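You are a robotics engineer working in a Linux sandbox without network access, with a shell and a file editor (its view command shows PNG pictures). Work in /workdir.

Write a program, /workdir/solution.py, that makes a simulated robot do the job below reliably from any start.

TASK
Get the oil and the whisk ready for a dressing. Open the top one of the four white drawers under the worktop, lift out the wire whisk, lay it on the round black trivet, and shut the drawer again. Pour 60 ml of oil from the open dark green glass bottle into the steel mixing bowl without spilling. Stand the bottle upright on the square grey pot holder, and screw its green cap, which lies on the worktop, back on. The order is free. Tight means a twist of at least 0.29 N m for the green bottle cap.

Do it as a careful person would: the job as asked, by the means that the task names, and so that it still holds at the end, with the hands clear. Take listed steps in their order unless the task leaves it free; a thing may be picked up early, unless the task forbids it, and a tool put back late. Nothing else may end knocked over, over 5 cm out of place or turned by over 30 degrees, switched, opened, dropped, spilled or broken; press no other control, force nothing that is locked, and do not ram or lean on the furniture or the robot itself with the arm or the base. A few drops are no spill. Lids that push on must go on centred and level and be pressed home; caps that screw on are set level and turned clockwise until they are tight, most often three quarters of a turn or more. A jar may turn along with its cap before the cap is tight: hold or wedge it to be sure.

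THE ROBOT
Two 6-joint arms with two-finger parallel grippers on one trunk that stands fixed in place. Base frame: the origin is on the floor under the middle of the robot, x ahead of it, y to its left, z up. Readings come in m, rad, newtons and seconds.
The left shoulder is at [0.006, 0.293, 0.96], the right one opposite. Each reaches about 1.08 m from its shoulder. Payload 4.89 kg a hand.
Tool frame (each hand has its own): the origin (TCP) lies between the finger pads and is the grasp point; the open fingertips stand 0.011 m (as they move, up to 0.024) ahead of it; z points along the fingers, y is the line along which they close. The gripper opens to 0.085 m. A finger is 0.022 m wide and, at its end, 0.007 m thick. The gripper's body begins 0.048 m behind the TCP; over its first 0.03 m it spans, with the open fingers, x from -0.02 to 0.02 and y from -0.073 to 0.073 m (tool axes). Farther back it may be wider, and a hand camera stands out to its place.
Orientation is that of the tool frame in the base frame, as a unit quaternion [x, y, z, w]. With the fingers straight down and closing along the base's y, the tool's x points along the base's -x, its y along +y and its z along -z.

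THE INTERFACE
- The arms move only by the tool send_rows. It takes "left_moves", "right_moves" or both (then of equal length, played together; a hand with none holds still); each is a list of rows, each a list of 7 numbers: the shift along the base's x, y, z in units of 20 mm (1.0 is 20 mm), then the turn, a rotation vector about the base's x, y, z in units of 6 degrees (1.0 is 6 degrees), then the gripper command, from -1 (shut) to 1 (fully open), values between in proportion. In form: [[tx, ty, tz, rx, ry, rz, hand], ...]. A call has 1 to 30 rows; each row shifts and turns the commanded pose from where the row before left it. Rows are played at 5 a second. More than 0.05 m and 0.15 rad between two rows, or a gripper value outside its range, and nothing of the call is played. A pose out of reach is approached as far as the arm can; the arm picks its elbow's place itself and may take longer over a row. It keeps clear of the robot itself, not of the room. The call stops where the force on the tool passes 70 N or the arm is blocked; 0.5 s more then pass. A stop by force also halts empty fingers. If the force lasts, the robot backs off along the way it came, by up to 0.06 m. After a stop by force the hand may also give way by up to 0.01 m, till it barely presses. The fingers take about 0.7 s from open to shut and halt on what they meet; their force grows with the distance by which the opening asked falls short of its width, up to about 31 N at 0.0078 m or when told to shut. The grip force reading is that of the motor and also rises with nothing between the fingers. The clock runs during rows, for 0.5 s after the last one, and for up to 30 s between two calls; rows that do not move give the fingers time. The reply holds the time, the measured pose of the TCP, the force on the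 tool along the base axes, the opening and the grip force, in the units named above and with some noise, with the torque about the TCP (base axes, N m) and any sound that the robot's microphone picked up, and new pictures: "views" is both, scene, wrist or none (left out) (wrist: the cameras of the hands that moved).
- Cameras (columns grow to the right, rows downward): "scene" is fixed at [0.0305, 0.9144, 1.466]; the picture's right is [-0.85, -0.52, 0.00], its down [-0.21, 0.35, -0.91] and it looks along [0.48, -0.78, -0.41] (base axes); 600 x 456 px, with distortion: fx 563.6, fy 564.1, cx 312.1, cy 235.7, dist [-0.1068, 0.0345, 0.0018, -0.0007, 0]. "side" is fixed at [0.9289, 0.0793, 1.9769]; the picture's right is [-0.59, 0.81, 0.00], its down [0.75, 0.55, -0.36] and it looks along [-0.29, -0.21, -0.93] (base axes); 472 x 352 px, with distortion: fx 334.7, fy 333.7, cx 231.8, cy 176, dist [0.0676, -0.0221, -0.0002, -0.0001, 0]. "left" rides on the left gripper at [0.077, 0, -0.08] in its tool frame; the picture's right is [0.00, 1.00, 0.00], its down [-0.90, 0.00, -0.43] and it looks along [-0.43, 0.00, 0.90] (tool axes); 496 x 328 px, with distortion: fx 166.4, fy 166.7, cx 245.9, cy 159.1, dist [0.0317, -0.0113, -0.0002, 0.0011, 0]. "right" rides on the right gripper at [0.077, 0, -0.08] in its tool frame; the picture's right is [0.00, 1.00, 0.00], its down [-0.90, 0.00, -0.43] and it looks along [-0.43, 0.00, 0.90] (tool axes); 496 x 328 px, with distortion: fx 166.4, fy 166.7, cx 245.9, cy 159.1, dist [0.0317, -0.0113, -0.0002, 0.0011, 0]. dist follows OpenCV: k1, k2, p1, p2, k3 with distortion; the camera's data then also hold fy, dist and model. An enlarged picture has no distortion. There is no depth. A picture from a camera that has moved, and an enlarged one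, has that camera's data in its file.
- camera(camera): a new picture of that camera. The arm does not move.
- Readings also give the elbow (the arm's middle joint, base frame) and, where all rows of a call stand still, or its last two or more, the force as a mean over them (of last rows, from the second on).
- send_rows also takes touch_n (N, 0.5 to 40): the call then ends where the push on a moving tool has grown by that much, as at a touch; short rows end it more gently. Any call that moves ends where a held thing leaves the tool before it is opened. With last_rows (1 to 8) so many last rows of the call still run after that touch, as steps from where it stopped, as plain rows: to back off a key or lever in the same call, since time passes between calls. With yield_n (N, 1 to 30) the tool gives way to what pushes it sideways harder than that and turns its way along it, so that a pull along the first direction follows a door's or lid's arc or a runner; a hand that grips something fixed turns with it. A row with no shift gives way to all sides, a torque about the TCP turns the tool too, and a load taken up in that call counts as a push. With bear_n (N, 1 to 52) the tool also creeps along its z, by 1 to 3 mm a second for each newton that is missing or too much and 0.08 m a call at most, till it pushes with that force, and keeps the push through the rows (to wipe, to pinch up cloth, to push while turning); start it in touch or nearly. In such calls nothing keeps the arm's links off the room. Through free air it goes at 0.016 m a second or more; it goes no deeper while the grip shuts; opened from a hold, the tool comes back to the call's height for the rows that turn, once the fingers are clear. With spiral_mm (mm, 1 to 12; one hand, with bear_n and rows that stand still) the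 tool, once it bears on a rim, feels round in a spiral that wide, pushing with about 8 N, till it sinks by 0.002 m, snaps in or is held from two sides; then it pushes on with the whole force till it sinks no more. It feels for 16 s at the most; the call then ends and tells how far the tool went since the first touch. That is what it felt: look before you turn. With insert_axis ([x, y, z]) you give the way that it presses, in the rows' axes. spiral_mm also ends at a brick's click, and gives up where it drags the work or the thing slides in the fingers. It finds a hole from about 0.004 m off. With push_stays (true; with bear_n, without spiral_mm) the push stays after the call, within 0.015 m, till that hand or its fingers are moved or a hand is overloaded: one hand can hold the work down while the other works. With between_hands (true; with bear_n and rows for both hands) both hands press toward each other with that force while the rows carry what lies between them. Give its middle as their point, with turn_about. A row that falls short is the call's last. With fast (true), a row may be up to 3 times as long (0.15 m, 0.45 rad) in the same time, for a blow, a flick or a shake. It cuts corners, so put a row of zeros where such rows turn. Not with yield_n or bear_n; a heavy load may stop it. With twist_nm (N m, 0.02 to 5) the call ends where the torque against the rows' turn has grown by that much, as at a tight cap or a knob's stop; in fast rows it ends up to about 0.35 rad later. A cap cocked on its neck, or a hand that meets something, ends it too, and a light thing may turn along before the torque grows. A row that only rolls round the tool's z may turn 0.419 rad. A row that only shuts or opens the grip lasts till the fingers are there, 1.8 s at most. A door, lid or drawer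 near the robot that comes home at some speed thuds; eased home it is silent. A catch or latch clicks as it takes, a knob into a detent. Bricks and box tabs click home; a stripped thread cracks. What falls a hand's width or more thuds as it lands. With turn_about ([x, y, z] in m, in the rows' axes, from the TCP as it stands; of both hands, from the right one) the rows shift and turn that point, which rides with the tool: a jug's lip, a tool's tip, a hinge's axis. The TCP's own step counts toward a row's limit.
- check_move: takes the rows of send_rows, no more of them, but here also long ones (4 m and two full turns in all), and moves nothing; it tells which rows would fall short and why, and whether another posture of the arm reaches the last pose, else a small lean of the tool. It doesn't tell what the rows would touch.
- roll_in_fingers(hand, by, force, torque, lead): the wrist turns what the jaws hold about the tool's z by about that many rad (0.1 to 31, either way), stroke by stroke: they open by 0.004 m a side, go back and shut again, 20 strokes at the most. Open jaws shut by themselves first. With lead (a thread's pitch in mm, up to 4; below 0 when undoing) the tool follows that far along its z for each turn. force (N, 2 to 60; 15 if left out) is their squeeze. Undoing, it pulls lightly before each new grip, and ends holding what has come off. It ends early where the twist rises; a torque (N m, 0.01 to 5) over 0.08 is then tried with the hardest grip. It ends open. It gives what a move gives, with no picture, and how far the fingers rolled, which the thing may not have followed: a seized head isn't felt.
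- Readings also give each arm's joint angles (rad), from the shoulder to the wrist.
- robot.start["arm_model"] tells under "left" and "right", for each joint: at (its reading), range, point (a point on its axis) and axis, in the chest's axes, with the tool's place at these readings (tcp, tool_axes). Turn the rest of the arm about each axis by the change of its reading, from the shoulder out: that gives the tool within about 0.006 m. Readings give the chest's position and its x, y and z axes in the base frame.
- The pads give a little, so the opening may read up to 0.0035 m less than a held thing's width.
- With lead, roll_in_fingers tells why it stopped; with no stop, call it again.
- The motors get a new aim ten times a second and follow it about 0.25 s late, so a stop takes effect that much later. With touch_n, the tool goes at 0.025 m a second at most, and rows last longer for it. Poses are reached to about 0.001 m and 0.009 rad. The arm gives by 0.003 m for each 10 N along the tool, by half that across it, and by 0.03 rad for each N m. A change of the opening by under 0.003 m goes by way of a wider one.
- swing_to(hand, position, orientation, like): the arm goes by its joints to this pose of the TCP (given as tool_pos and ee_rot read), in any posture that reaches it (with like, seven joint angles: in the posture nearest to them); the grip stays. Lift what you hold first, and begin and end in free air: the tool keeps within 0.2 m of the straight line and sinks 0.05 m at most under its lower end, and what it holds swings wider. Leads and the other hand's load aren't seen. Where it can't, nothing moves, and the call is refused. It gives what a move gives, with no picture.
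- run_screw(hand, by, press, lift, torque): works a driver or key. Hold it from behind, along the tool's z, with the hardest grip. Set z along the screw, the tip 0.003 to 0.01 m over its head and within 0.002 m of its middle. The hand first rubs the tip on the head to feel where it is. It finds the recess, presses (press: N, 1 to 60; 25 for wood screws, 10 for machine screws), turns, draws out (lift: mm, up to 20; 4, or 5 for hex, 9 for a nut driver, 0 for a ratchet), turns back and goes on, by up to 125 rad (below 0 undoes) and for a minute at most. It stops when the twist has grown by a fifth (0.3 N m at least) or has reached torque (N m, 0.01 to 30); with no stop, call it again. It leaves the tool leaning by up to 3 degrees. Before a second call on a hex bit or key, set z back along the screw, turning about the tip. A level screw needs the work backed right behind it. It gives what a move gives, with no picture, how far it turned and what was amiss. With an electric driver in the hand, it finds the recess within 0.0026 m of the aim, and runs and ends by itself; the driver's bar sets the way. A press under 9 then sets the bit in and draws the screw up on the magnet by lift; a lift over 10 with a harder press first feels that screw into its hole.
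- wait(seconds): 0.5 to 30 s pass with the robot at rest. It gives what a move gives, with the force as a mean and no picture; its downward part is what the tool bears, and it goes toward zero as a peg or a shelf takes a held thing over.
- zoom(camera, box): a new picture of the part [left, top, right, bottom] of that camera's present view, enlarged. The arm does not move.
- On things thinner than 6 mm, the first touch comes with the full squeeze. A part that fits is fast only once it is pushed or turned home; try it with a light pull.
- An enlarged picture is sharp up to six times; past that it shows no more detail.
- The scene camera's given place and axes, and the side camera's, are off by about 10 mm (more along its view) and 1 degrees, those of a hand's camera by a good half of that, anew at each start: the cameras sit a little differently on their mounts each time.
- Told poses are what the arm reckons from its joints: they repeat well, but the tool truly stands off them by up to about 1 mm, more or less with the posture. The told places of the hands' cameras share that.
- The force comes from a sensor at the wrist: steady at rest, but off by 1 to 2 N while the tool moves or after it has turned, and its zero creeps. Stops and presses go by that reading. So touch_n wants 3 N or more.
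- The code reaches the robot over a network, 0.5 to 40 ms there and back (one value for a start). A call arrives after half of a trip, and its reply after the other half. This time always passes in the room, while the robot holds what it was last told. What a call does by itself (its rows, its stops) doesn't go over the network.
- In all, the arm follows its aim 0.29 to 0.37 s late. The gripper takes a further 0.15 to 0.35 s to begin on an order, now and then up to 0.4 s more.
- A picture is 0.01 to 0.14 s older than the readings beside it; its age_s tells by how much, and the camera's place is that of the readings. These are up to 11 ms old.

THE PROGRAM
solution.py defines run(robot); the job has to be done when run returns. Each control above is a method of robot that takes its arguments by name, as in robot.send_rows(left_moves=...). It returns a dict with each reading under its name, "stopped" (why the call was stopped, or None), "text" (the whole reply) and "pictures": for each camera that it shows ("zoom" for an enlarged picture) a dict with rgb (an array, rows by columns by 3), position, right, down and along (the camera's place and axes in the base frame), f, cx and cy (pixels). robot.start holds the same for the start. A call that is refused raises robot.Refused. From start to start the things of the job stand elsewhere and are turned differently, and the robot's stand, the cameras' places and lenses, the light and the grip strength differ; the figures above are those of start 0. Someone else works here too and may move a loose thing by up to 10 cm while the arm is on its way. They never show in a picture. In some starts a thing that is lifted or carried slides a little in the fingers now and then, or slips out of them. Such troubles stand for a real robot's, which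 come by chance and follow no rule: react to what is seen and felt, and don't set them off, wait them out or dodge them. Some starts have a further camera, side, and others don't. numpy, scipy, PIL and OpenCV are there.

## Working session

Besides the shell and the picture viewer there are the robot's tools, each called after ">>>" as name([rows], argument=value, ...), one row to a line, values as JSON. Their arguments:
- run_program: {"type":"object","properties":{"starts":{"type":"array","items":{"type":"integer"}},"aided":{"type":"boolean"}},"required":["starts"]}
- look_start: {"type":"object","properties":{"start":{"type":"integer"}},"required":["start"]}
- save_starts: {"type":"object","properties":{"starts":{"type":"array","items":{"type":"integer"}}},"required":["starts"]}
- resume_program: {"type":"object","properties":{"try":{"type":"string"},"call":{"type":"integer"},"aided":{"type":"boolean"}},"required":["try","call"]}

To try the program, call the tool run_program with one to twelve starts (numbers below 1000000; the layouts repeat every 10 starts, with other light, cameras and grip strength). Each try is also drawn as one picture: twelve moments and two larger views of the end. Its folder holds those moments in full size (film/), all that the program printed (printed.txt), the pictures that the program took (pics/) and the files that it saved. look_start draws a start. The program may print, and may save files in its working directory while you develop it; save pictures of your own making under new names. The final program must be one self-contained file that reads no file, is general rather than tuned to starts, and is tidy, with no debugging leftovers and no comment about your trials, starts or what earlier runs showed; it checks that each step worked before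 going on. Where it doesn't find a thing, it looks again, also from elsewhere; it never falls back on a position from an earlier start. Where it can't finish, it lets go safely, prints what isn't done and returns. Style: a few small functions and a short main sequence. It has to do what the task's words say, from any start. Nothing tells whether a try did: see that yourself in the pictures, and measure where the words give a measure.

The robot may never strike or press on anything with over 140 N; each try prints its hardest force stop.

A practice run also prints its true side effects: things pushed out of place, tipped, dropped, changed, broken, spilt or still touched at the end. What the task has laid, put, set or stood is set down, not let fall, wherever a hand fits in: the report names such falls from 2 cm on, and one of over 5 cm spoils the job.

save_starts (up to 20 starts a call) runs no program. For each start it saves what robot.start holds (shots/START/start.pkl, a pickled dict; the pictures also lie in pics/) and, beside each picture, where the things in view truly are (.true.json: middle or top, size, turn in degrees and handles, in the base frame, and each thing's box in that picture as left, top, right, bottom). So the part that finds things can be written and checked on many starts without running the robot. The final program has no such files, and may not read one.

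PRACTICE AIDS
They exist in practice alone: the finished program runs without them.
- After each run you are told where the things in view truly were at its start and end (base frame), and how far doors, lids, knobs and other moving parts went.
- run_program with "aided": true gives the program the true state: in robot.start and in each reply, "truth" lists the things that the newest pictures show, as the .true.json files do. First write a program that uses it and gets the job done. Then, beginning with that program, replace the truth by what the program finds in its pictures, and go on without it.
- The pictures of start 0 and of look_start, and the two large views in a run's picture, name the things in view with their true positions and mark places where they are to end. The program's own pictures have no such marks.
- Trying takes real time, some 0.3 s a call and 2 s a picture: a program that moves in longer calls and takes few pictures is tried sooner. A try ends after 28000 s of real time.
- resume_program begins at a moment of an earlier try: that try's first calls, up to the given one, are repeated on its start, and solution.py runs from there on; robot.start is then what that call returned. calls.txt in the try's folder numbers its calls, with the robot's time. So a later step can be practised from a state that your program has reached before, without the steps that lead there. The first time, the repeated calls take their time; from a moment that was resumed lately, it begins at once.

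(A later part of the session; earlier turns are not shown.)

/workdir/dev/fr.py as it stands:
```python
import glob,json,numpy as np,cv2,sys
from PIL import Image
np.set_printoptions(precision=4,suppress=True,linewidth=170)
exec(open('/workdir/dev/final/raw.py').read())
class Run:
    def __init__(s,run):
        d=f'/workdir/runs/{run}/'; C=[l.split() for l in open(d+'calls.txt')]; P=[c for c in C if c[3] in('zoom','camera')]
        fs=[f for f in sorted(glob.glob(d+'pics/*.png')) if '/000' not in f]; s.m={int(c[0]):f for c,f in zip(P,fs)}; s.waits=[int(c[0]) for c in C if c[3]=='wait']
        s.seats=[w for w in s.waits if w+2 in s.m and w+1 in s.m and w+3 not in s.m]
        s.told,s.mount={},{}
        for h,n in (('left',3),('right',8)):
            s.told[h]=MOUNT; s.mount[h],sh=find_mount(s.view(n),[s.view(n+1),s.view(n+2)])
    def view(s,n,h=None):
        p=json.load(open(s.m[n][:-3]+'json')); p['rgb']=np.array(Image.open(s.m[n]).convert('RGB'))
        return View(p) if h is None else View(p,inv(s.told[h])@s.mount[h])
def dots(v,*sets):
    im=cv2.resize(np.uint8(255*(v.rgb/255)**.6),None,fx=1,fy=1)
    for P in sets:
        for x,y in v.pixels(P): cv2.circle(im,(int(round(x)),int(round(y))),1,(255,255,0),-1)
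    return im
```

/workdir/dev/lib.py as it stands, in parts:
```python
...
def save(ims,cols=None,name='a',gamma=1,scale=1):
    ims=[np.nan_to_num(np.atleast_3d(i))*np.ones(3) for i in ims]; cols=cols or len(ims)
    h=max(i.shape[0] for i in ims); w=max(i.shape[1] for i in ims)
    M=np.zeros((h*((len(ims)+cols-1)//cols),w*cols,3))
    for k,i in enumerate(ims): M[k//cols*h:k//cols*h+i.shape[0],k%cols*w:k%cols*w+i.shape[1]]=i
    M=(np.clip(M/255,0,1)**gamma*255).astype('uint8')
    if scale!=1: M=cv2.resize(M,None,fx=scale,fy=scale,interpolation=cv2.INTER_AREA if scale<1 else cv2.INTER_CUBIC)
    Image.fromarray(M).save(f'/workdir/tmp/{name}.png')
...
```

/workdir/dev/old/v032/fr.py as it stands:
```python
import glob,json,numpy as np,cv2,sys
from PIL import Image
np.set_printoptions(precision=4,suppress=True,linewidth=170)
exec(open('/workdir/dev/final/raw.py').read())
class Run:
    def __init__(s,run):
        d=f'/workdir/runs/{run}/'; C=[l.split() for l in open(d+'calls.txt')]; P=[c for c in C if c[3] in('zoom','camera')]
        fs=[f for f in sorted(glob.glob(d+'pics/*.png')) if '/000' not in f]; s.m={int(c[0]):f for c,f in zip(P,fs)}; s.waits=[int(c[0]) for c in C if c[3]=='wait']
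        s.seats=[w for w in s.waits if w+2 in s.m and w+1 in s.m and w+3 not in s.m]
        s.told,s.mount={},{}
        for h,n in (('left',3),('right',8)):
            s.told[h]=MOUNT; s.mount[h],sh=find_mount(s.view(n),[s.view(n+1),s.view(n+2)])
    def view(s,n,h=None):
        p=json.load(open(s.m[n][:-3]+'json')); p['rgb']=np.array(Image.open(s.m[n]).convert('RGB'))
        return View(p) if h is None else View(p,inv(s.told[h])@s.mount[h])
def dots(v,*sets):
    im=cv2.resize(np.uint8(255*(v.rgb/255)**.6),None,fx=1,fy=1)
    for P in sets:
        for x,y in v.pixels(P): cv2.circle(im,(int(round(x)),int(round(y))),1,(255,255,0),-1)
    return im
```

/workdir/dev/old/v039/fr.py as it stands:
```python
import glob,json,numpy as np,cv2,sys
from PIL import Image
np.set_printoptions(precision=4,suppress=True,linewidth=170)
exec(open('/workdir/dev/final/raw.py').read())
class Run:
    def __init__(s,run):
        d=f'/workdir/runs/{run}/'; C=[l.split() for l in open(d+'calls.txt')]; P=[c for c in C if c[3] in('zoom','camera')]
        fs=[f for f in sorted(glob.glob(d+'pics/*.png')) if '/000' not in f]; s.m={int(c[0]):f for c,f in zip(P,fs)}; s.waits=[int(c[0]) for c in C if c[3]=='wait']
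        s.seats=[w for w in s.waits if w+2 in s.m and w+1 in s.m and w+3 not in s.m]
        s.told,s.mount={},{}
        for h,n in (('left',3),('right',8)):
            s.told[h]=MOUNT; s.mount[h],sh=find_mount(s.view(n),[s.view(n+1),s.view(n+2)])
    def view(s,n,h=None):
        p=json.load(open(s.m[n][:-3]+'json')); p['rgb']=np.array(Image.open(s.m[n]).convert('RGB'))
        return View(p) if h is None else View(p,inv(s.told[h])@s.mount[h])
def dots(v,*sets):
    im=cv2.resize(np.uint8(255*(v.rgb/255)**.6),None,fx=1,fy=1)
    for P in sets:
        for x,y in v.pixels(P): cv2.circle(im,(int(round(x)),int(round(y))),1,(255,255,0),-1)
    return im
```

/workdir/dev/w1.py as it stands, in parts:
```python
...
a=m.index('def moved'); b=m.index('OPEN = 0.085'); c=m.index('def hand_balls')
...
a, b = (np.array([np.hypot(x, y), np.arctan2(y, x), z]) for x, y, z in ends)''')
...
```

>>> run_program(starts=[180,181,182,183,184,185,186,187,188,189])

```text
start 180: the program ran to its end; ended at 384 s after 287 calls; force stops 0; side effects: none; picture: runs/039_start180/film.png
truly, at the start (base frame, m): top worktop drawer middle [0.828, -0.329, 0.746], slid to 0.0 (shut 0.0, open 0.475); trivet middle [0.66, -0.381, 0.879], turned -46.0 degrees; olive oil bottle middle [0.932, 0.04, 1.016], turned 148.0 degrees; steel mixing bowl middle [1.065, -0.307, 0.922], turned -49.0 degrees; pot holder middle [0.814, -0.15, 0.876], turned -142.0 degrees
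truly, at the end (base frame, m): top worktop drawer middle [0.828, -0.329, 0.746], slid to 0.0 (shut 0.0, open 0.475); whisk middle [0.646, -0.383, 0.913], turned 180.0 degrees; trivet middle [0.66, -0.381, 0.879], turned -46.0 degrees; olive oil bottle middle [0.804, -0.134, 1.026], turned 90.0 degrees; steel mixing bowl middle [1.065, -0.307, 0.922], turned -49.0 degrees; pot holder middle [0.814, -0.151, 0.876], turned -142.0 degrees
truly, parts that move: top worktop drawer slides from 0 (shut) to 475 (open) mm: 0 at the start, 0 to 441.9 on the way, 0 at the end; second worktop drawer slides from 0 (shut) to 475 (open) mm: 0 at the start, 0 to 0 on the way, 0 at the end; third worktop drawer slides from 0 (shut) to 475 (open) mm: 0 at the start, 0 to 0 on the way, 0 at the end; oven temperature dial turns from 0 (shut) to 280 (open) degrees: 0 at the start, 0 to 0 on the way, 0 at the end; oven timer dial turns from 0 (shut) to 300 (open) degrees: 0 at the start, 0 to 0 on the way, 0 at the end
Done. The bowl shows about 60 ml of oil.

start 181: the program ran to its end; ended at 342 s after 262 calls; force stops 0; side effects: none; picture: runs/039_start181/film.png
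truly, at the start (base frame, m): top worktop drawer middle [0.965, 0.192, 0.746], slid to 0.0 (shut 0.0, open 0.475); trivet middle [0.96, 0.024, 0.879], turned 140.0 degrees; olive oil bottle middle [0.679, 0.435, 1.016], turned 96.0 degrees; steel mixing bowl middle [0.901, 0.386, 0.922], turned 136.0 degrees; pot holder middle [0.777, 0.151, 0.876], turned -44.0 degrees
truly, at the end (base frame, m): top worktop drawer middle [0.965, 0.192, 0.746], slid to 0.0 (shut 0.0, open 0.475); whisk middle [0.969, 0.024, 0.913], turned -11.0 degrees; trivet middle [0.96, 0.024, 0.879], turned 140.0 degrees; olive oil bottle middle [0.767, 0.143, 1.026], turned 99.0 degrees; steel mixing bowl middle [0.901, 0.386, 0.922], turned 136.0 degrees; pot holder middle [0.778, 0.151, 0.876], turned -44.0 degrees; green bottle cap middle [0.764, 0.143, 1.165], turned 45.0 degrees
truly, parts that move: top worktop drawer slides from 0 (shut) to 475 (open) mm: 0 at the start, 0 to 456.1 on the way, 0 at the end; second worktop drawer slides from 0 (shut) to 475 (open) mm: 0 at the start, 0 to 0 on the way, 0 at the end; oven temperature dial turns from 0 (shut) to 280 (open) degrees: 0 at the start, 0 to 0 on the way, 0 at the end; third worktop drawer slides from 0 (shut) to 475 (open) mm: 0 at the start, 0 to 0 on the way, 0 at the end; oven timer dial turns from 0 (shut) to 300 (open) degrees: 0 at the start, 0 to 0 on the way, 0 at the end
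Done. The bowl shows about 57 ml of oil.

start 182: the program ran to its end; ended at 729 s after 617 calls; force stops 0; side effects: none; picture: runs/039_start182/film.png
truly, at the start (base frame, m): top worktop drawer middle [0.918, -0.247, 0.746], slid to 0.0 (shut 0.0, open 0.475); trivet middle [0.799, -0.339, 0.879], turned 3.0 degrees; olive oil bottle middle [0.881, 0.206, 1.016], turned 70.0 degrees; steel mixing bowl middle [1.02, -0.05, 0.922], turned -90.0 degrees; pot holder middle [0.8, -0.13, 0.876], turned -90.0 degrees
truly, at the end (base frame, m): top worktop drawer middle [0.918, -0.247, 0.746], slid to -0.0 (shut 0.0, open 0.475); whisk middle [0.809, -0.347, 0.913], turned -41.0 degrees; trivet middle [0.799, -0.339, 0.879], turned 3.0 degrees; olive oil bottle middle [0.796, -0.125, 1.026], turned -1.0 degrees; steel mixing bowl middle [1.02, -0.05, 0.922], turned -90.0 degrees; pot holder middle [0.8, -0.131, 0.876], turned -90.0 degrees
truly, parts that move: top worktop drawer slides from 0 (shut) to 475 (open) mm: 0 at the start, 0 to 462.5 on the way, -0 at the end; second worktop drawer slides from 0 (shut) to 475 (open) mm: 0 at the start, 0 to 0 on the way, 0 at the end; oven temperature dial turns from 0 (shut) to 280 (open) degrees: 0 at the start, 0 to 0 on the way, 0 at the end; third worktop drawer slides from 0 (shut) to 475 (open) mm: 0 at the start, 0 to 0 on the way, 0 at the end; oven timer dial turns from 0 (shut) to 300 (open) degrees: 0 at the start, 0 to 0 on the way, 0 at the end; kitchen scale tare button slides from 0 (shut) to 2 (open) mm: -0 at the start, -0 to -0 on the way, -0 at the end; right base cupboard door turns from 0 (shut) to 108 (open) degrees: 0 at the start, 0 to 0 on the way, 0 at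 the end
pour_oil: the bottle has slid far in the fingers
pour_oil: the bowl shows about 0 ml
pour_oil: the bowl shows about 0 ml
pour_oil: the bowl shows about 0 ml
pour_oil: the bowl shows about 0 ml
cap_bottle: the cap slipped out of the right hand
cap_bottle: the cap slipped out of the right hand
Not done: 60 ml of oil in the bowl. The bowl shows about 0 ml of oil.

start 183: the program ran to its end; ended at 358 s after 273 calls; force stops 0; side effects: none; picture: runs/039_start183/film.png
truly, at the start (base frame, m): top worktop drawer middle [0.93, 0.156, 0.746], slid to 0.0 (shut 0.0, open 0.475); trivet middle [0.927, -0.042, 0.879], turned 50.0 degrees; olive oil bottle middle [0.478, 0.332, 1.016], turned -53.0 degrees; steel mixing bowl middle [0.969, 0.4, 0.922], turned -46.0 degrees; pot holder middle [0.734, 0.12, 0.876], turned 45.0 degrees; green bottle cap middle [0.629, 0.219, 0.881], turned -45.0 degrees
truly, at the end (base frame, m): top worktop drawer middle [0.93, 0.156, 0.746], slid to -0.0 (shut 0.0, open 0.475); whisk middle [0.949, -0.042, 0.913], turned -1.0 degrees; trivet middle [0.927, -0.042, 0.879], turned 50.0 degrees; olive oil bottle middle [0.743, 0.108, 1.026], turned -96.0 degrees; steel mixing bowl middle [0.969, 0.4, 0.922], turned -46.0 degrees; pot holder middle [0.736, 0.121, 0.876], turned 45.0 degrees; green bottle cap middle [0.743, 0.105, 1.165], turned 41.0 degrees
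truly, parts that move: top worktop drawer slides from 0 (shut) to 475 (open) mm: 0 at the start, 0 to 458.9 on the way, -0 at the end; second worktop drawer slides from 0 (shut) to 475 (open) mm: 0 at the start, 0 to 0 on the way, 0 at the end; oven temperature dial turns from 0 (shut) to 280 (open) degrees: 0 at the start, 0 to 0 on the way, 0 at the end; third worktop drawer slides from 0 (shut) to 475 (open) mm: 0 at the start, 0 to 0 on the way, 0 at the end; oven timer dial turns from 0 (shut) to 300 (open) degrees: 0 at the start, 0 to 0 on the way, 0 at the end
Done. The bowl shows about 64 ml of oil.

start 184: the program ran to its end; ended at 345 s after 267 calls; force stops 0; side effects: none; picture: runs/039_start184/film.png
truly, at the start (base frame, m): top worktop drawer middle [0.895, 0.263, 0.746], slid to 0.0 (shut 0.0, open 0.475); trivet middle [0.874, 0.078, 0.879], turned -46.0 degrees; olive oil bottle middle [0.503, 0.557, 1.016], turned 28.0 degrees; steel mixing bowl middle [0.87, 0.52, 0.922], turned 45.0 degrees; pot holder middle [0.728, 0.262, 0.876], turned -45.0 degrees; green bottle cap middle [0.594, 0.326, 0.881], turned -45.0 degrees
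truly, at the end (base frame, m): top worktop drawer middle [0.895, 0.263, 0.746], slid to 0.0 (shut 0.0, open 0.475); whisk middle [0.885, 0.077, 0.913], turned -21.0 degrees; trivet middle [0.874, 0.078, 0.879], turned -46.0 degrees; olive oil bottle middle [0.714, 0.251, 1.026], turned -4.0 degrees; steel mixing bowl middle [0.87, 0.52, 0.922], turned 45.0 degrees; pot holder middle [0.729, 0.261, 0.876], turned -45.0 degrees; green bottle cap middle [0.711, 0.251, 1.165], turned 47.0 degrees
truly, parts that move: top worktop drawer slides from 0 (shut) to 475 (open) mm: 0 at the start, 0 to 458.6 on the way, 0 at the end; second worktop drawer slides from 0 (shut) to 475 (open) mm: 0 at the start, 0 to 0 on the way, 0 at the end; oven temperature dial turns from 0 (shut) to 280 (open) degrees: 0 at the start, 0 to 0 on the way, 0 at the end; third worktop drawer slides from 0 (shut) to 475 (open) mm: 0 at the start, 0 to 0 on the way, 0 at the end; oven timer dial turns from 0 (shut) to 300 (open) degrees: 0 at the start, 0 to 0 on the way, 0 at the end; kitchen scale tare button slides from 0 (shut) to 2 (open) mm: -0 at the start, -0 to -0 on the way, -0 at the end; dial turns from 0 (shut) to 355 (open) degrees: 0 at the start, 0 to 0 on the way, 0 at the end
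Done. The bowl shows about 58 ml of oil.

start 185: the program ran to its end; ended at 339 s after 266 calls; force stops 0; side effects: none; picture: runs/039_start185/film.png
truly, at the start (base frame, m): top worktop drawer middle [0.895, 0.192, 0.746], slid to 0.0 (shut 0.0, open 0.475); trivet middle [0.928, -0.021, 0.879], turned -50.0 degrees; olive oil bottle middle [0.489, 0.374, 1.016], turned 16.0 degrees; steel mixing bowl middle [0.876, 0.412, 0.922], turned -25.0 degrees; pot holder middle [0.741, 0.129, 0.876], turned 159.0 degrees
truly, at the end (base frame, m): top worktop drawer middle [0.895, 0.192, 0.746], slid to 0.0 (shut 0.0, open 0.475); whisk middle [0.952, -0.013, 0.913], turned 19.0 degrees; trivet middle [0.928, -0.021, 0.879], turned -50.0 degrees; olive oil bottle middle [0.75, 0.131, 1.026], turned 8.0 degrees; steel mixing bowl middle [0.876, 0.412, 0.922], turned -25.0 degrees; pot holder middle [0.74, 0.129, 0.876], turned 159.0 degrees; green bottle cap middle [0.753, 0.132, 1.165], turned 59.0 degrees
truly, parts that move: top worktop drawer slides from 0 (shut) to 475 (open) mm: 0 at the start, 0 to 458.4 on the way, 0 at the end; second worktop drawer slides from 0 (shut) to 475 (open) mm: 0 at the start, 0 to 0 on the way, 0 at the end; oven temperature dial turns from 0 (shut) to 280 (open) degrees: 0 at the start, 0 to 0 on the way, 0 at the end; third worktop drawer slides from 0 (shut) to 475 (open) mm: 0 at the start, 0 to 0 on the way, 0 at the end; oven timer dial turns from 0 (shut) to 300 (open) degrees: 0 at the start, 0 to 0 on the way, 0 at the end; kitchen scale tare button slides from 0 (shut) to 2 (open) mm: -0 at the start, -0 to -0 on the way, -0 at the end; dial turns from 0 (shut) to 355 (open) degrees: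 0 at the start, 0 to 0 on the way, 0 at the end
Done. The bowl shows about 60 ml of oil.

start 186: the program ran to its end; ended at 353 s after 260 calls; force stops 0; side effects: none; picture: runs/039_start186/film.png
truly, at the start (base frame, m): top worktop drawer middle [0.93, 0.157, 0.746], slid to 0.0 (shut 0.0, open 0.475); trivet middle [0.972, -0.064, 0.879], turned -49.0 degrees; olive oil bottle middle [0.491, 0.42, 1.016], turned 1.0 degrees; steel mixing bowl middle [0.974, 0.442, 0.922], turned -126.0 degrees; pot holder middle [0.789, 0.093, 0.876], turned 125.0 degrees
truly, at the end (base frame, m): top worktop drawer middle [0.93, 0.157, 0.746], slid to -0.0 (shut 0.0, open 0.475); whisk middle [0.986, -0.058, 0.913], turned 29.0 degrees; trivet middle [0.972, -0.064, 0.879], turned -49.0 degrees; olive oil bottle middle [0.8, 0.097, 1.026], turned -3.0 degrees; steel mixing bowl middle [0.974, 0.442, 0.922], turned -126.0 degrees; pot holder middle [0.788, 0.094, 0.876], turned 125.0 degrees
truly, parts that move: top worktop drawer slides from 0 (shut) to 475 (open) mm: 0 at the start, 0 to 458.2 on the way, -0 at the end; second worktop drawer slides from 0 (shut) to 475 (open) mm: 0 at the start, 0 to 0 on the way, 0 at the end; oven temperature dial turns from 0 (shut) to 280 (open) degrees: 0 at the start, 0 to 0 on the way, 0 at the end; third worktop drawer slides from 0 (shut) to 475 (open) mm: 0 at the start, 0 to 0 on the way, 0 at the end; oven timer dial turns from 0 (shut) to 300 (open) degrees: 0 at the start, 0 to 0 on the way, 0 at the end; kitchen scale tare button slides from 0 (shut) to 2 (open) mm: -0 at the start, -0 to -0 on the way, -0 at the end
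Done. The bowl shows about 58 ml of oil.

start 187: the program ran to its end; ended at 343 s after 265 calls; force stops 0; side effects: none; picture: runs/039_start187/film.png
truly, at the start (base frame, m): top worktop drawer middle [0.965, 0.263, 0.746], slid to 0.0 (shut 0.0, open 0.475); trivet middle [0.989, 0.03, 0.879], turned -130.0 degrees; olive oil bottle middle [0.725, 0.399, 1.016], turned 171.0 degrees; steel mixing bowl middle [0.898, 0.474, 0.922], turned -45.0 degrees; pot holder middle [0.842, 0.195, 0.876], turned -23.0 degrees
truly, at the end (base frame, m): top worktop drawer middle [0.965, 0.263, 0.746], slid to 0.0 (shut 0.0, open 0.475); whisk middle [0.973, 0.026, 0.913], turned -171.0 degrees; trivet middle [0.989, 0.03, 0.879], turned -130.0 degrees; olive oil bottle middle [0.835, 0.179, 1.026], turned 178.0 degrees; steel mixing bowl middle [0.898, 0.474, 0.922], turned -45.0 degrees; pot holder middle [0.843, 0.195, 0.876], turned -23.0 degrees
truly, parts that move: top worktop drawer slides from 0 (shut) to 475 (open) mm: 0 at the start, 0 to 459.1 on the way, 0 at the end; second worktop drawer slides from 0 (shut) to 475 (open) mm: 0 at the start, 0 to 0 on the way, 0 at the end; oven temperature dial turns from 0 (shut) to 280 (open) degrees: 0 at the start, 0 to 0 on the way, 0 at the end; third worktop drawer slides from 0 (shut) to 475 (open) mm: 0 at the start, 0 to 0 on the way, 0 at the end; oven timer dial turns from 0 (shut) to 300 (open) degrees: 0 at the start, 0 to 0 on the way, 0 at the end; kitchen scale tare button slides from 0 (shut) to 2 (open) mm: -0 at the start, -0 to -0 on the way, -0 at the end
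Done. The bowl shows about 63 ml of oil.

start 188: the program ran to its end; ended at 339 s after 269 calls; force stops 0; side effects: none; picture: runs/039_start188/film.png
truly, at the start (base frame, m): top worktop drawer middle [0.757, -0.258, 0.746], slid to 0.0 (shut 0.0, open 0.475); trivet middle [0.579, -0.231, 0.879], turned 162.0 degrees; olive oil bottle middle [0.957, 0.04, 1.016], turned 70.0 degrees; steel mixing bowl middle [0.969, -0.24, 0.922], turned 122.0 degrees; pot holder middle [0.756, -0.092, 0.876], turned -135.0 degrees
truly, at the end (base frame, m): top worktop drawer middle [0.757, -0.258, 0.746], slid to -0.0 (shut 0.0, open 0.475); whisk middle [0.581, -0.248, 0.913], turned -99.0 degrees; trivet middle [0.579, -0.231, 0.879], turned 162.0 degrees; olive oil bottle middle [0.748, -0.078, 1.026], turned 72.0 degrees; steel mixing bowl middle [0.969, -0.24, 0.922], turned 122.0 degrees; pot holder middle [0.756, -0.092, 0.876], turned -135.0 degrees; green bottle cap middle [0.748, -0.075, 1.165], turned 30.0 degrees
truly, parts that move: top worktop drawer slides from 0 (shut) to 475 (open) mm: 0 at the start, 0 to 337.5 on the way, -0 at the end; second worktop drawer slides from 0 (shut) to 475 (open) mm: 0 at the start, 0 to 0 on the way, 0 at the end; oven temperature dial turns from 0 (shut) to 280 (open) degrees: 0 at the start, 0 to 0 on the way, 0 at the end; third worktop drawer slides from 0 (shut) to 475 (open) mm: 0 at the start, 0 to 0 on the way, 0 at the end; oven timer dial turns from 0 (shut) to 300 (open) degrees: 0 at the start, 0 to 0 on the way, 0 at the end; kitchen scale tare button slides from 0 (shut) to 2 (open) mm: -0 at the start, -0 to -0 on the way, -0 at the end
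Done. The bowl shows about 60 ml of oil.

start 189: the program ran to its end; ended at 334 s after 263 calls; force stops 0; side effects: none; picture: runs/039_start189/film.png
truly, at the start (base frame, m): top worktop drawer middle [0.824, 0.404, 0.746], slid to 0.0 (shut 0.0, open 0.475); trivet middle [0.853, 0.168, 0.879], turned 60.0 degrees; olive oil bottle middle [0.479, 0.695, 1.016], turned -111.0 degrees; steel mixing bowl middle [0.868, 0.701, 0.922], turned -141.0 degrees; pot holder middle [0.641, 0.409, 0.876], turned -43.0 degrees; green bottle cap middle [0.523, 0.467, 0.881], turned -45.0 degrees
truly, at the end (base frame, m): top worktop drawer middle [0.824, 0.404, 0.746], slid to -0.0 (shut 0.0, open 0.475); whisk middle [0.843, 0.177, 0.913], turned 119.0 degrees; trivet middle [0.853, 0.168, 0.879], turned 60.0 degrees; olive oil bottle middle [0.632, 0.405, 1.026], turned 178.0 degrees; steel mixing bowl middle [0.868, 0.701, 0.922], turned -141.0 degrees; pot holder middle [0.643, 0.409, 0.876], turned -43.0 degrees; green bottle cap middle [0.629, 0.405, 1.165], turned 49.0 degrees
truly, parts that move: top worktop drawer slides from 0 (shut) to 475 (open) mm: 0 at the start, 0 to 436 on the way, -0 at the end; second worktop drawer slides from 0 (shut) to 475 (open) mm: 0 at the start, 0 to 0 on the way, 0 at the end; oven temperature dial turns from 0 (shut) to 280 (open) degrees: 0 at the start, 0 to 0 on the way, 0 at the end; third worktop drawer slides from 0 (shut) to 475 (open) mm: 0 at the start, 0 to 0 on the way, 0 at the end; oven timer dial turns from 0 (shut) to 300 (open) degrees: 0 at the start, 0 to 0 on the way, 0 at the end; kitchen scale tare button slides from 0 (shut) to 2 (open) mm: -0 at the start, -0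 to -0 on the way, -0 at the end; dial turns from 0 (shut) to 355 (open) degrees: 0 at the start, 0 to 0 on the way, 0 at the end
Done. The bowl shows about 59 ml of oil.
```

```bash
cd /workdir/dev; cat oil.py
```

```text
# ---- Handling the bottle ---------------------------------------------------------------------------------------------

BOTTLE_BALLS = np.array([[0, 0, 0.01, 0.048], *([0, 0, z, 0.042] for z in (0.04, 0.075, 0.115, 0.155, 0.19)),
                         [0, 0, 0.245, 0.018], [0, 0, 0.278, 0.018]])
BODY_GRIPS = [tool_pose(0.125 * UP - 0.009 * heading(azimuth), azimuth, 0.5) for azimuth in AZIMUTHS[::9]]
NECK_GRIPS = [tool_pose(0.255 * UP - 0.008 * heading(azimuth), azimuth, pitch)
              for azimuth in AZIMUTHS for pitch in (0.1, 0.5, 0.9)]
BODY_WIDTHS, NECK_WIDTHS = (0.064, 0.076), (0.023, 0.033)
HIGH_HOLD = 0.15  # A hand higher up the bottle than this can't tip it safely.


def level_back(G, distance):
    return moved(G, -distance * unit(G[:3, 2] * [1, 1, 0]))


def bottle_ease(arm, G):
    """A hand that is rolled too far can't come round with the bottle upright."""
    if not ik(arm.hand, G)[0, 5] < 1.5:
        return -1.0
    path = [level_back(G, 0.075), G, moved(G, 0.05 * UP)]
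    return arm.ease(path, ignore=["bottle", "pot holder"], load=NO_LOAD, opening=OPEN)


def reach_bottle(cell, arm, grip):
    """Come up to the bottle in stages, looking at it each time; give the rest of the way in."""
    for distance in (0.15, 0.075):
        stage = level_back(cell.places[BOTTLE] @ grip, distance)
        if distance < 0.1 or arm.ease([stage]) > 0.01:
            arm.go(stage)
            cell.confirm(BOTTLE)
    return [level_back(cell.places[BOTTLE] @ grip, distance) for distance in (0.075, 0)]


def check_hold(arm):
    """See with the other camera how the bottle has slid and swung between the fingers, and allow for it."""
    G, doubt = arm.pose, [0.002, 0.002, 0.005, 0.02]
    B = G @ inv(arm.hold)
    slid = lambda x, y, z, lean: moved(turned(B, G[:3, 3], G[:3, 1], lean), [x, y, z])
    shape = lambda values: [placed(slid(*values), part) for part in BOTTLE.parts]
    if arm.other.sees(placed(B, BOTTLE.corners)):
        view = arm.other.look(placed(B, BOTTLE.corners) + solid((0.03, -0.08), (0.03, 0.03))[:, None])
        guesses = product([0], [0], np.linspace(-0.06, 0.02, 5), np.linspace(-0.16, 0.16, 5))
        rough = [search([view], [-np.log(view.rgb[..., 2] + 10)], shape, guess, doubt) for guess in guesses]
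        start, clarity = max(rough, key=lambda found: found[1] - 0.4 * abs(found[0][3]))
        values, share = fit([view], shape, start, doubt)
        log("hold", values, round(share, 2), round(clarity, 2))
        if min(clarity, share) > 0.45:
            hold = inv(slid(0, 0, *values[2:] * (np.abs(values[2:]) > [0.008, 0.06]))) @ G
            arm.hold, arm.origin, arm.load = hold, list(arm.origin @ inv(arm.hold) @ hold), carried(hold, BOTTLE_BALLS)


def take_bottle(cell, arms, grips):
    B = cell.locate(BOTTLE)
    options = ((merit(bottle_ease(arm, B @ grip), 0.04), arm, grip) for arm, grip in product(arms, grips))
    arm, grip = best(options, "take the bottle")
    way_in, arm.hold = reach_bottle(cell, arm, grip), grip
    widths = BODY_WIDTHS if grip[2, 3] < 0.2 else NECK_WIDTHS
    arm.seize("bottle", way_in, widths, [moved(way_in[-1], 0.05 * UP)], carried(grip, BOTTLE_BALLS))
    check_hold(arm)
    arm.move(arm.origin[-1])
    return arm


def put_bottle(cell, arm, suits):
    """Stand the held bottle on the pot holder, near its middle, turned as suits the next step."""
    middle = cell.locate(HOLDER)[:3, 3]
    spots = [np.zeros(3), *ring(0.012, 0, count=8), *ring(0.024, 0, count=8)]
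    stands = ((standing(*(middle + spot)[:2], yaw, WORKTOP + HOLDER_HEIGHT), norm(spot))
              for spot, yaw in product(spots, AZIMUTHS))
    ease = lambda G: min(bottle_ease(arm, G), 0.015 + arm.ease([moved(G, 0.05 * UP)]))
    stands = ranked((merit(ease(B @ arm.hold), 0.025, 40 * off), B) for B, off in stands)
    B, = best(weighed(stands, suits, 12) or stands, "stand the bottle on the pot holder")
    arm.go(moved(B @ arm.hold, 0.05 * UP), upright=True)
    cell.confirm(HOLDER, cell.free)
    check_hold(arm)
    arm.move(moved(B @ arm.hold, 0.04 * UP))
    arm.set_down(B @ arm.hold)
    arm.let_go()
    cell.put(BOTTLE, B)
    arm.park()


# ---- Step: the oil ---------------------------------------------------------------------------------------------------

WANTED = 60.0  # millilitres
POISED = 80.0  # degrees of tilt, a little short of where the oil runs
# The bowl's floor, how much its wall widens with height there, and the millilitres for a metre of depth.
POOL_RADIUS, POOL_FLOOR, POOL_FLARE, POOL_ML = 0.046, 0.0023, 1.3, 9600
DEPTHS = np.arange(-0.005, 0.02, 0.0001)


def tilted(bowl, hold, towards, twist, tilt):
    """The tool's pose as the bottle tips sideways about its shoulder, till its mouth is over the bowl's middle."""
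    away = max(0, 1 - (tilt / 75) ** 2)
    pivot = bowl[:3, 3] - (0.125 + 0.05 * away) * heading(towards) + (0.168 + 0.15 * away) * UP
    R = turn(heading(towards + np.pi / 2), np.radians(tilt)) @ turn(UP, towards + twist - yaw_of(hold))
    return pose(pivot - 0.182 * R[:, 2], R) @ hold


def pour_plans(cell, arm, hold=BODY_GRIPS[0]):
    for towards, twist, side in product(AZIMUTHS, np.radians(range(30, 106, 15)), (-1, 1)):
        tipped = partial(tilted, cell.places[BOWL], hold, towards, side * twist)
        path = [tipped(tilt) for tilt in range(0, 106, 15)]
        ease = arm.ease(path, ignore=["bottle"], load=carried(hold, BOTTLE_BALLS), opening=0.07)
        yield merit(ease, 0.012, 1 - np.sin(twist)), tipped


def fetch_bottle(cell):
    """The bottle's body in a hand that can pour; if none reaches it, the bottle is first stood where one does."""
    cell.seek(BOWL, cell.free)
    pourers = [arm for arm in cell.arms if ranked(pour_plans(cell, arm))]
    if not pourers:
        raise Trouble("no arm can pour into the bowl")
    suits = lambda B: max(merit(bottle_ease(arm, B @ grip), 0.03) for arm in pourers for grip in BODY_GRIPS)
    arm = cell.holder("bottle")
    if arm in pourers and arm.hold[2, 3] < HIGH_HOLD:
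        return arm
    if arm or suits(cell.locate(BOTTLE)) <= 0.002:
        direct = any(bottle_ease(arm, cell.places[BOTTLE] @ grip) > 0.005 for arm in cell.arms for grip in BODY_GRIPS)
        put_bottle(cell, arm or take_bottle(cell, cell.arms, BODY_GRIPS if direct else NECK_GRIPS), suits)
    return take_bottle(cell, pourers, BODY_GRIPS)


def watched_pours(cell, arm):
    """Ways to pour, each with poses from which the other camera sees the bowl's floor; steep views come first."""
    points = placed(cell.places[BOWL], solid((0.055, 0.008), (0.11, 0.105, 0, 12)))
    plans = ranked(pour_plans(cell, arm, arm.hold))
    views = ((0.5, 0.6, 0.7, 0.4), (54, 49, 60)), ((0.6, 0.7, 0.8, 0.9), (46, 43)), ((0.8, 0.9, 1.0), (41, 39, 37))
    for view, (_, tipped) in product(views, plans[::len(plans) // 20 + 1]):
        sweep, pouring = arm.swept([tipped(tilt) for tilt in (0, 35, 65, 92)]), arm.swept([tipped(POISED), tipped(92)])
        if goals := arm.other.viewpoints(points, *view, other=sweep, screens=pouring):
            yield tipped, goals


def ready_to_pour(cell, arm):
    """Bring the bottle up to the bowl, and the other camera to where it can watch."""
    cell.seek(BOWL, ())
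    for tipped, goals in watched_pours(cell, arm):
        if arm.hold[2, 3] > HIGH_HOLD:
            raise Trouble("the bottle has slid far in the fingers")
        with suppress(NoWay):
            arm.go(tipped(0), upright=True)
            check_hold(arm)
            arm.other.go(*goals)
            d = arm.other.lens().eye - cell.places[BOWL][:3, 3]; log("plan watch", round(norm(d), 2), round(np.degrees(np.arcsin(d[2] / norm(d)))))
            cell.confirm(BOWL, within=0.025)
            if arm.hold[2, 3] < HIGH_HOLD:
                return tipped
    raise Trouble("the bowl can't be both reached and watched")


class Gauge:
    """Reads the oil in the bowl from how far it has climbed the wall, against a picture of the empty bowl."""

    def __init__(self, arm, bowl):
        self.arm, self.region, self.yellowest = arm, placed(bowl, ring(0.085, 0.01)), 0.0
        view, floor = self.look(), ring(POOL_RADIUS, POOL_FLOOR, count=240)
        eye = view.eye - bowl[:3, 3]
        at_rim = floor + (eye - floor) * (0.105 - POOL_FLOOR) / (eye[2] - POOL_FLOOR)
        hidden = behind(view.eye, bowl[:3, 3] + floor * [1.2, 1.2, 1], *arm.screens())
        floor = floor[(norm(at_rim[:, :2], axis=1) < 0.102) & ~hidden]
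        middle, clarity = find_circles(view, bowl[:3, 3], floor, (0.014, 0.014, 0)) if len(floor) > 30 else (None, 0)
        log("zero", len(floor), clarity, *(middle - bowl[:3, 3] if clarity else ()))
        if clarity < 0.2:
            raise Trouble("the bowl's floor doesn't show")
        self.wall = middle + floor + DEPTHS[:, None, None] * (POOL_FLARE * unit(floor * [1, 1, 0]) + UP)
        self.empty = np.log(view.sample(self.wall) + 8)

    def look(self):
        return self.arm.look(self.region, blanked=False)

    def read(self):
        """Millilitres. While oil runs in, the pool is yellower and its clear edge doesn't show."""
        change = np.nan_to_num(np.log(self.look().sample(self.wall) + 8) - self.empty)
        dry = change[-30:].mean(0)
        profile = np.median(change - dry, 1)
        wet, yellow = norm(profile, axis=1) > 0.16, np.mean(profile[:30, 1] - profile[:30, 2])
        self.yellowest = max(self.yellowest, yellow)
        depth = DEPTHS[wet].max(initial=0) + 0.0016 * (yellow > 0.7 * self.yellowest) if yellow > 0.07 else 0.0
        log("oil", self.arm.cell.state["time_s"], round(depth * 1000, 1), round(POOL_ML * depth, 1), np.median(np.abs(dry - np.median(dry, 0))).round(3), round(yellow, 2))
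        return POOL_ML * depth


def trickle(cell, arm, tipped, gauge, tilt):
    """Tip the bottle on by small steps, thinning the flow as the bowl fills, then back; give the last tilt."""
    tip = lambda *angles: arm.play([arm.row(*difference(tipped(a), tipped(b))) for a, b in zip(angles, angles[1:])])
    tip(*np.linspace(POISED, tilt, 8))
    flow = 0.0
    while cell.poured + 2.5 + 0.3 * flow < WANTED and tilt < 104:
        before, then = cell.poured, cell.state["time_s"]
        step = np.clip(0.07 * (np.clip((WANTED - before) / 5, 2, 5) - flow), -0.6, 0.35)
        tip(tilt, tilt + step)
        tilt, cell.poured = tilt + step, gauge.read()
        flow = (cell.poured - before) / (cell.state["time_s"] - then)
        log("tilt", round(tilt, 2), round(flow, 1))
    tip(*np.linspace(tilt, POISED, int(abs(tilt - POISED) / 6) + 2))
    cell.call("wait", seconds=3)
    cell.poured = np.median([gauge.read() for _ in range(3)])
    return tilt


def pour_oil(cell):
    """Pour while the other hand's camera measures, and top up if the oil settles short."""
    if not cell.poured:
        arm = fetch_bottle(cell)
        tipped = ready_to_pour(cell, arm)
        way = [tipped(tilt) for tilt in np.linspace(0, POISED, 11)]
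        arm.move(*way)
        try:
            if not cell.confirm(BOWL, within=0.025):
                raise Trouble("the bowl is hidden")
            gauge, tilt = Gauge(arm.other, cell.places[BOWL]), POISED
            for _ in range(3):
                tilt = trickle(cell, arm, tipped, gauge, tilt) - 1.5
                if not 0 < cell.poured < WANTED - 5:
                    break
        finally:
            arm.move(*way[::-1])
        arm.other.park()
    if abs(cell.poured - WANTED) > 9:
        raise Trouble(f"the bowl shows about {cell.poured:.0f} ml")


# ---- Step: the bottle on the pot holder ------------------------------------------------------------------------------


def off_holder(cell):
    return norm((cell.places[HOLDER] - cell.locate(BOTTLE))[:2, 3]) > 0.038


def stand_bottle(cell):
    """On the pot holder, turned so that it can be held and capped there."""
    if cell.holder("bottle") or off_holder(cell):
        cell.seek(CAP, ())
        picks = cap_picks(cell, moved(cell.places[HOLDER], HOLDER_HEIGHT * UP))
        arm = cell.holder("bottle") or take_bottle(cell, cell.arms, BODY_GRIPS)
        put_bottle(cell, arm, lambda B: max(map(score_of, cap_plans(B, picks)), default=0))
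        if off_holder(cell):
            raise Trouble("the bottle doesn't stand on the pot holder")
```

View /workdir/runs/039_start182/film.png

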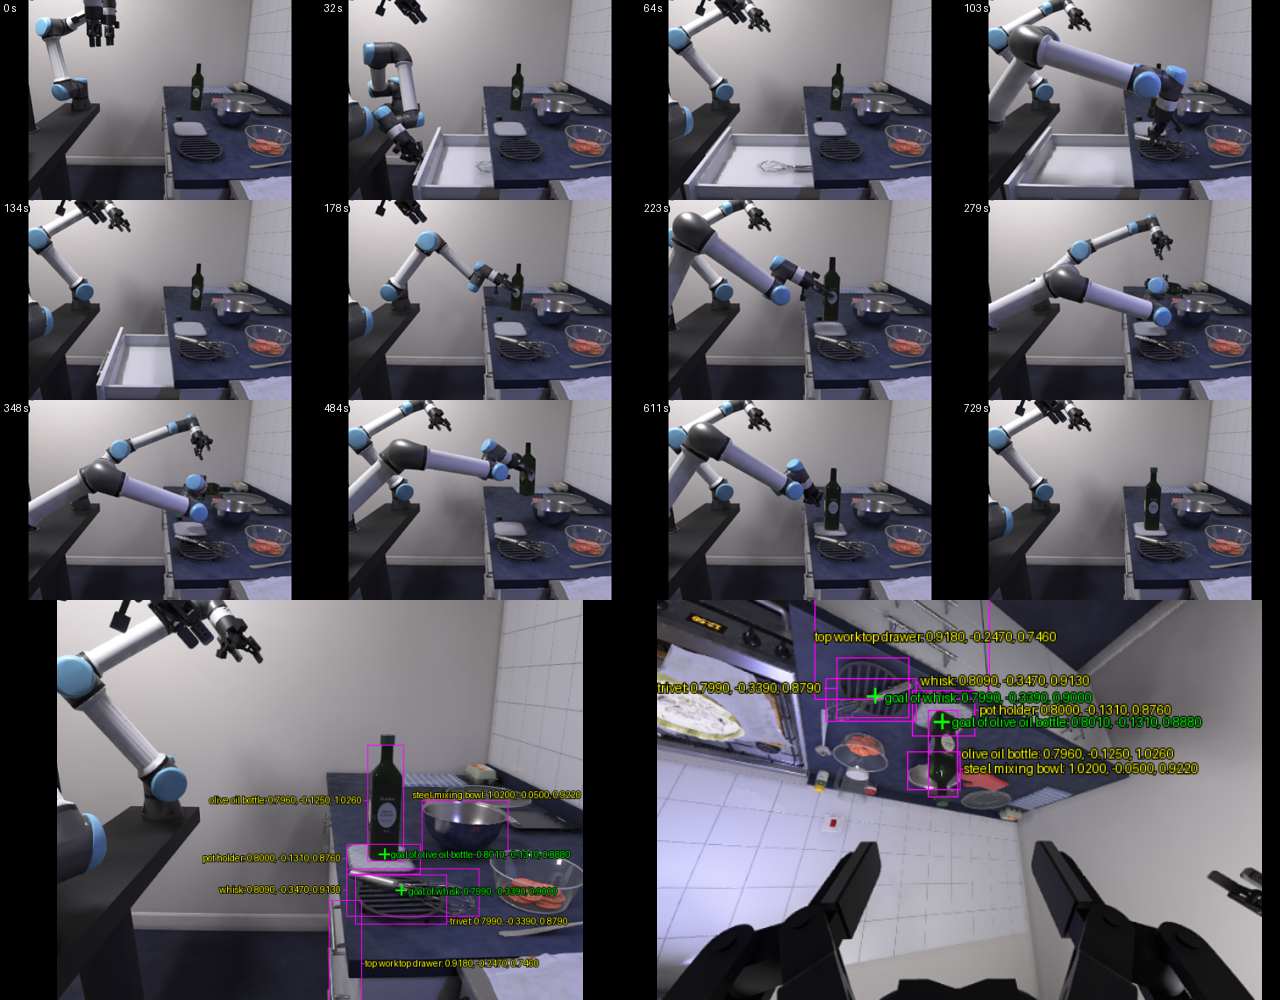

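```bash
cd /workdir/dev; awk '$2>235 && $2<330{printf "%s:%s:%s ", $1,$2,substr($4,1,1)}' ../runs/039_start182/calls.txt; cat > g_tmp.py <<'E'
from fr import *
r=Run('039_start182'); print(r.waits)
w=r.waits[0]; ns=[n for n in r.m if w-80<n<w+2]
first=[n for n in ns if n+2 in r.m and n+4 in r.m and n+6 in r.m and n+1 not in r.m and n+3 not in r.m][0]; print(first)
ns=[n for n in ns if n>=first]; pick=[ns[int(k)] for k in np.linspace(0,len(ns)-2,5)]+[ns[-1]]+[x+1 for x in r.waits[1:4]]; print(pick)
o=Image.new('RGB',(1200,795))
for k,n in enumerate(pick): o.paste(Image.open(r.m[n]).convert('RGB').resize((400,265)),(400*(k%3),265*(k//3)))
o.save('/workdir/tmp/a.png')
E
python3 g_tmp.py
```

```text
142:237.3:s 143:237.3:z 144:237.5:z 145:239.7:s 146:240.6:s 147:240.7:z 148:241.6:s 149:241.6:z 150:242.6:s 151:242.6:z 152:243.5:s 153:243.6:z 154:244.5:s 155:244.5:z 156:245.4:s 157:245.5:z 158:246.4:s 159:246.4:z 160:247.6:s 161:247.6:z 162:248.5:s 163:248.6:z 164:249.5:s 165:249.5:z 166:250.4:s 167:250.5:z 168:251.4:s 169:251.5:z 170:252.4:s 171:252.4:z 172:253.3:s 173:253.4:z 174:254.3:s 175:254.3:z 176:255.3:s 177:255.3:z 178:256.2:s 179:256.3:z 180:257.2:s 181:257.2:z 182:258.1:s 183:258.2:z 184:259.1:s 185:259.1:z 186:260.1:s 187:260.1:z 188:261.0:s 189:261.1:z 190:262.0:s 191:262.0:z 192:262.9:s 193:263.0:z 194:263.9:s 195:263.9:z 196:264.9:s 197:264.9:z 198:265.8:s 199:265.9:z 200:266.8:s 201:266.8:z 202:267.9:s 203:267.9:z 204:268.9:s 205:268.9:z 206:269.9:s 207:269.9:z 208:270.8:s 209:270.9:z 210:271.8:s 211:271.8:z 212:272.7:s 213:272.8:z 214:273.7:s 215:273.8:z 216:274.7:s 217:274.7:z 218:275.6:s 219:275.7:z 220:276.6:s 221:276.6:z 222:277.6:s 223:277.6:z 224:278.5:s 225:278.6:z 226:279.5:s 227:279.6:z 228:280.5:s 229:280.5:z 230:281.4:s 231:281.5:z 232:282.6:s 233:286.1:w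 234:286.2:z 235:286.2:z 236:286.3:z 237:292.0:s 238:295.9:s 239:297.1:s 240:298.2:s 241:298.2:z 242:298.5:z 243:299.1:z 244:299.4:z 245:301.1:s 246:301.2:z 247:305.8:s 248:305.8:z 249:306.0:c 250:306.2:z 251:312.0:s 252:312.0:z 253:312.2:c 254:312.5:z 255:312.7:z 256:314.9:s 257:315.8:s 258:315.9:z 259:316.8:s 260:316.9:z 261:317.8:s 262:317.8:z 263:318.7:s 264:318.8:z 265:319.7:s 266:319.8:z 267:320.7:s 268:320.7:z 269:321.6:s 270:321.7:z 271:322.6:s 272:322.6:z 273:323.8:s 274:323.8:z 275:324.7:s 276:324.8:z 277:325.7:s 278:325.7:z 279:326.7:s 280:326.7:z 281:327.6:s 282:327.7:z 283:328.8:s 284:328.8:z 285:329.8:s 286:329.8:z [2, 7, 233, 316, 397, 481, 579]Traceback (most recent call last):
  File "/workdir/dev/g_tmp.py", line 4, in <module>
    first=[n for n in ns if n+2 in r.m and n+4 in r.m and n+6 in r.m and n+1 not in r.m and n+3 not in r.m][0]; print(first)
          ~~~~~~~~~~~~~~~~~~~~~~~~~~~~~~~~~~~~~~~~~~~~~~~~~~~~~~~~~~~~~~~~~~~~~~~~~~~~~~~~~~~~~~~~~~~~~~~~~^^^
IndexError: list index out of range
```

View /workdir/tmp/a.png

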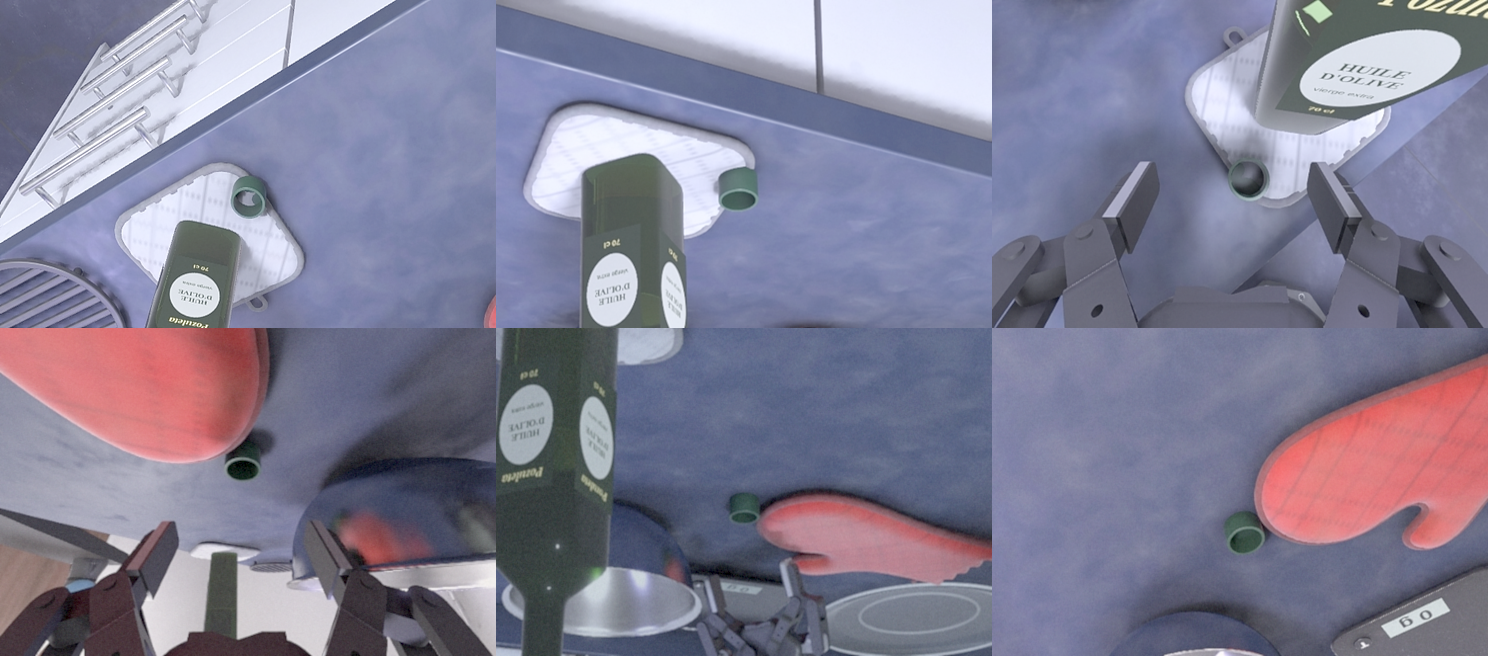

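```bash
cd /workdir/dev; cat > g_tmp.py <<'E'
from fr import *
r=Run('039_start182')
o=Image.new('RGB',(1200,795))
for k,n in enumerate([144,165,185,205,229,231,236,317,482]): o.paste(Image.open(r.m[n]).convert('RGB').resize((400,265)),(400*(k%3),265*(k//3)))
o.save('/workdir/tmp/a.png')
E
python3 g_tmp.py
```

```text
(no output)
```

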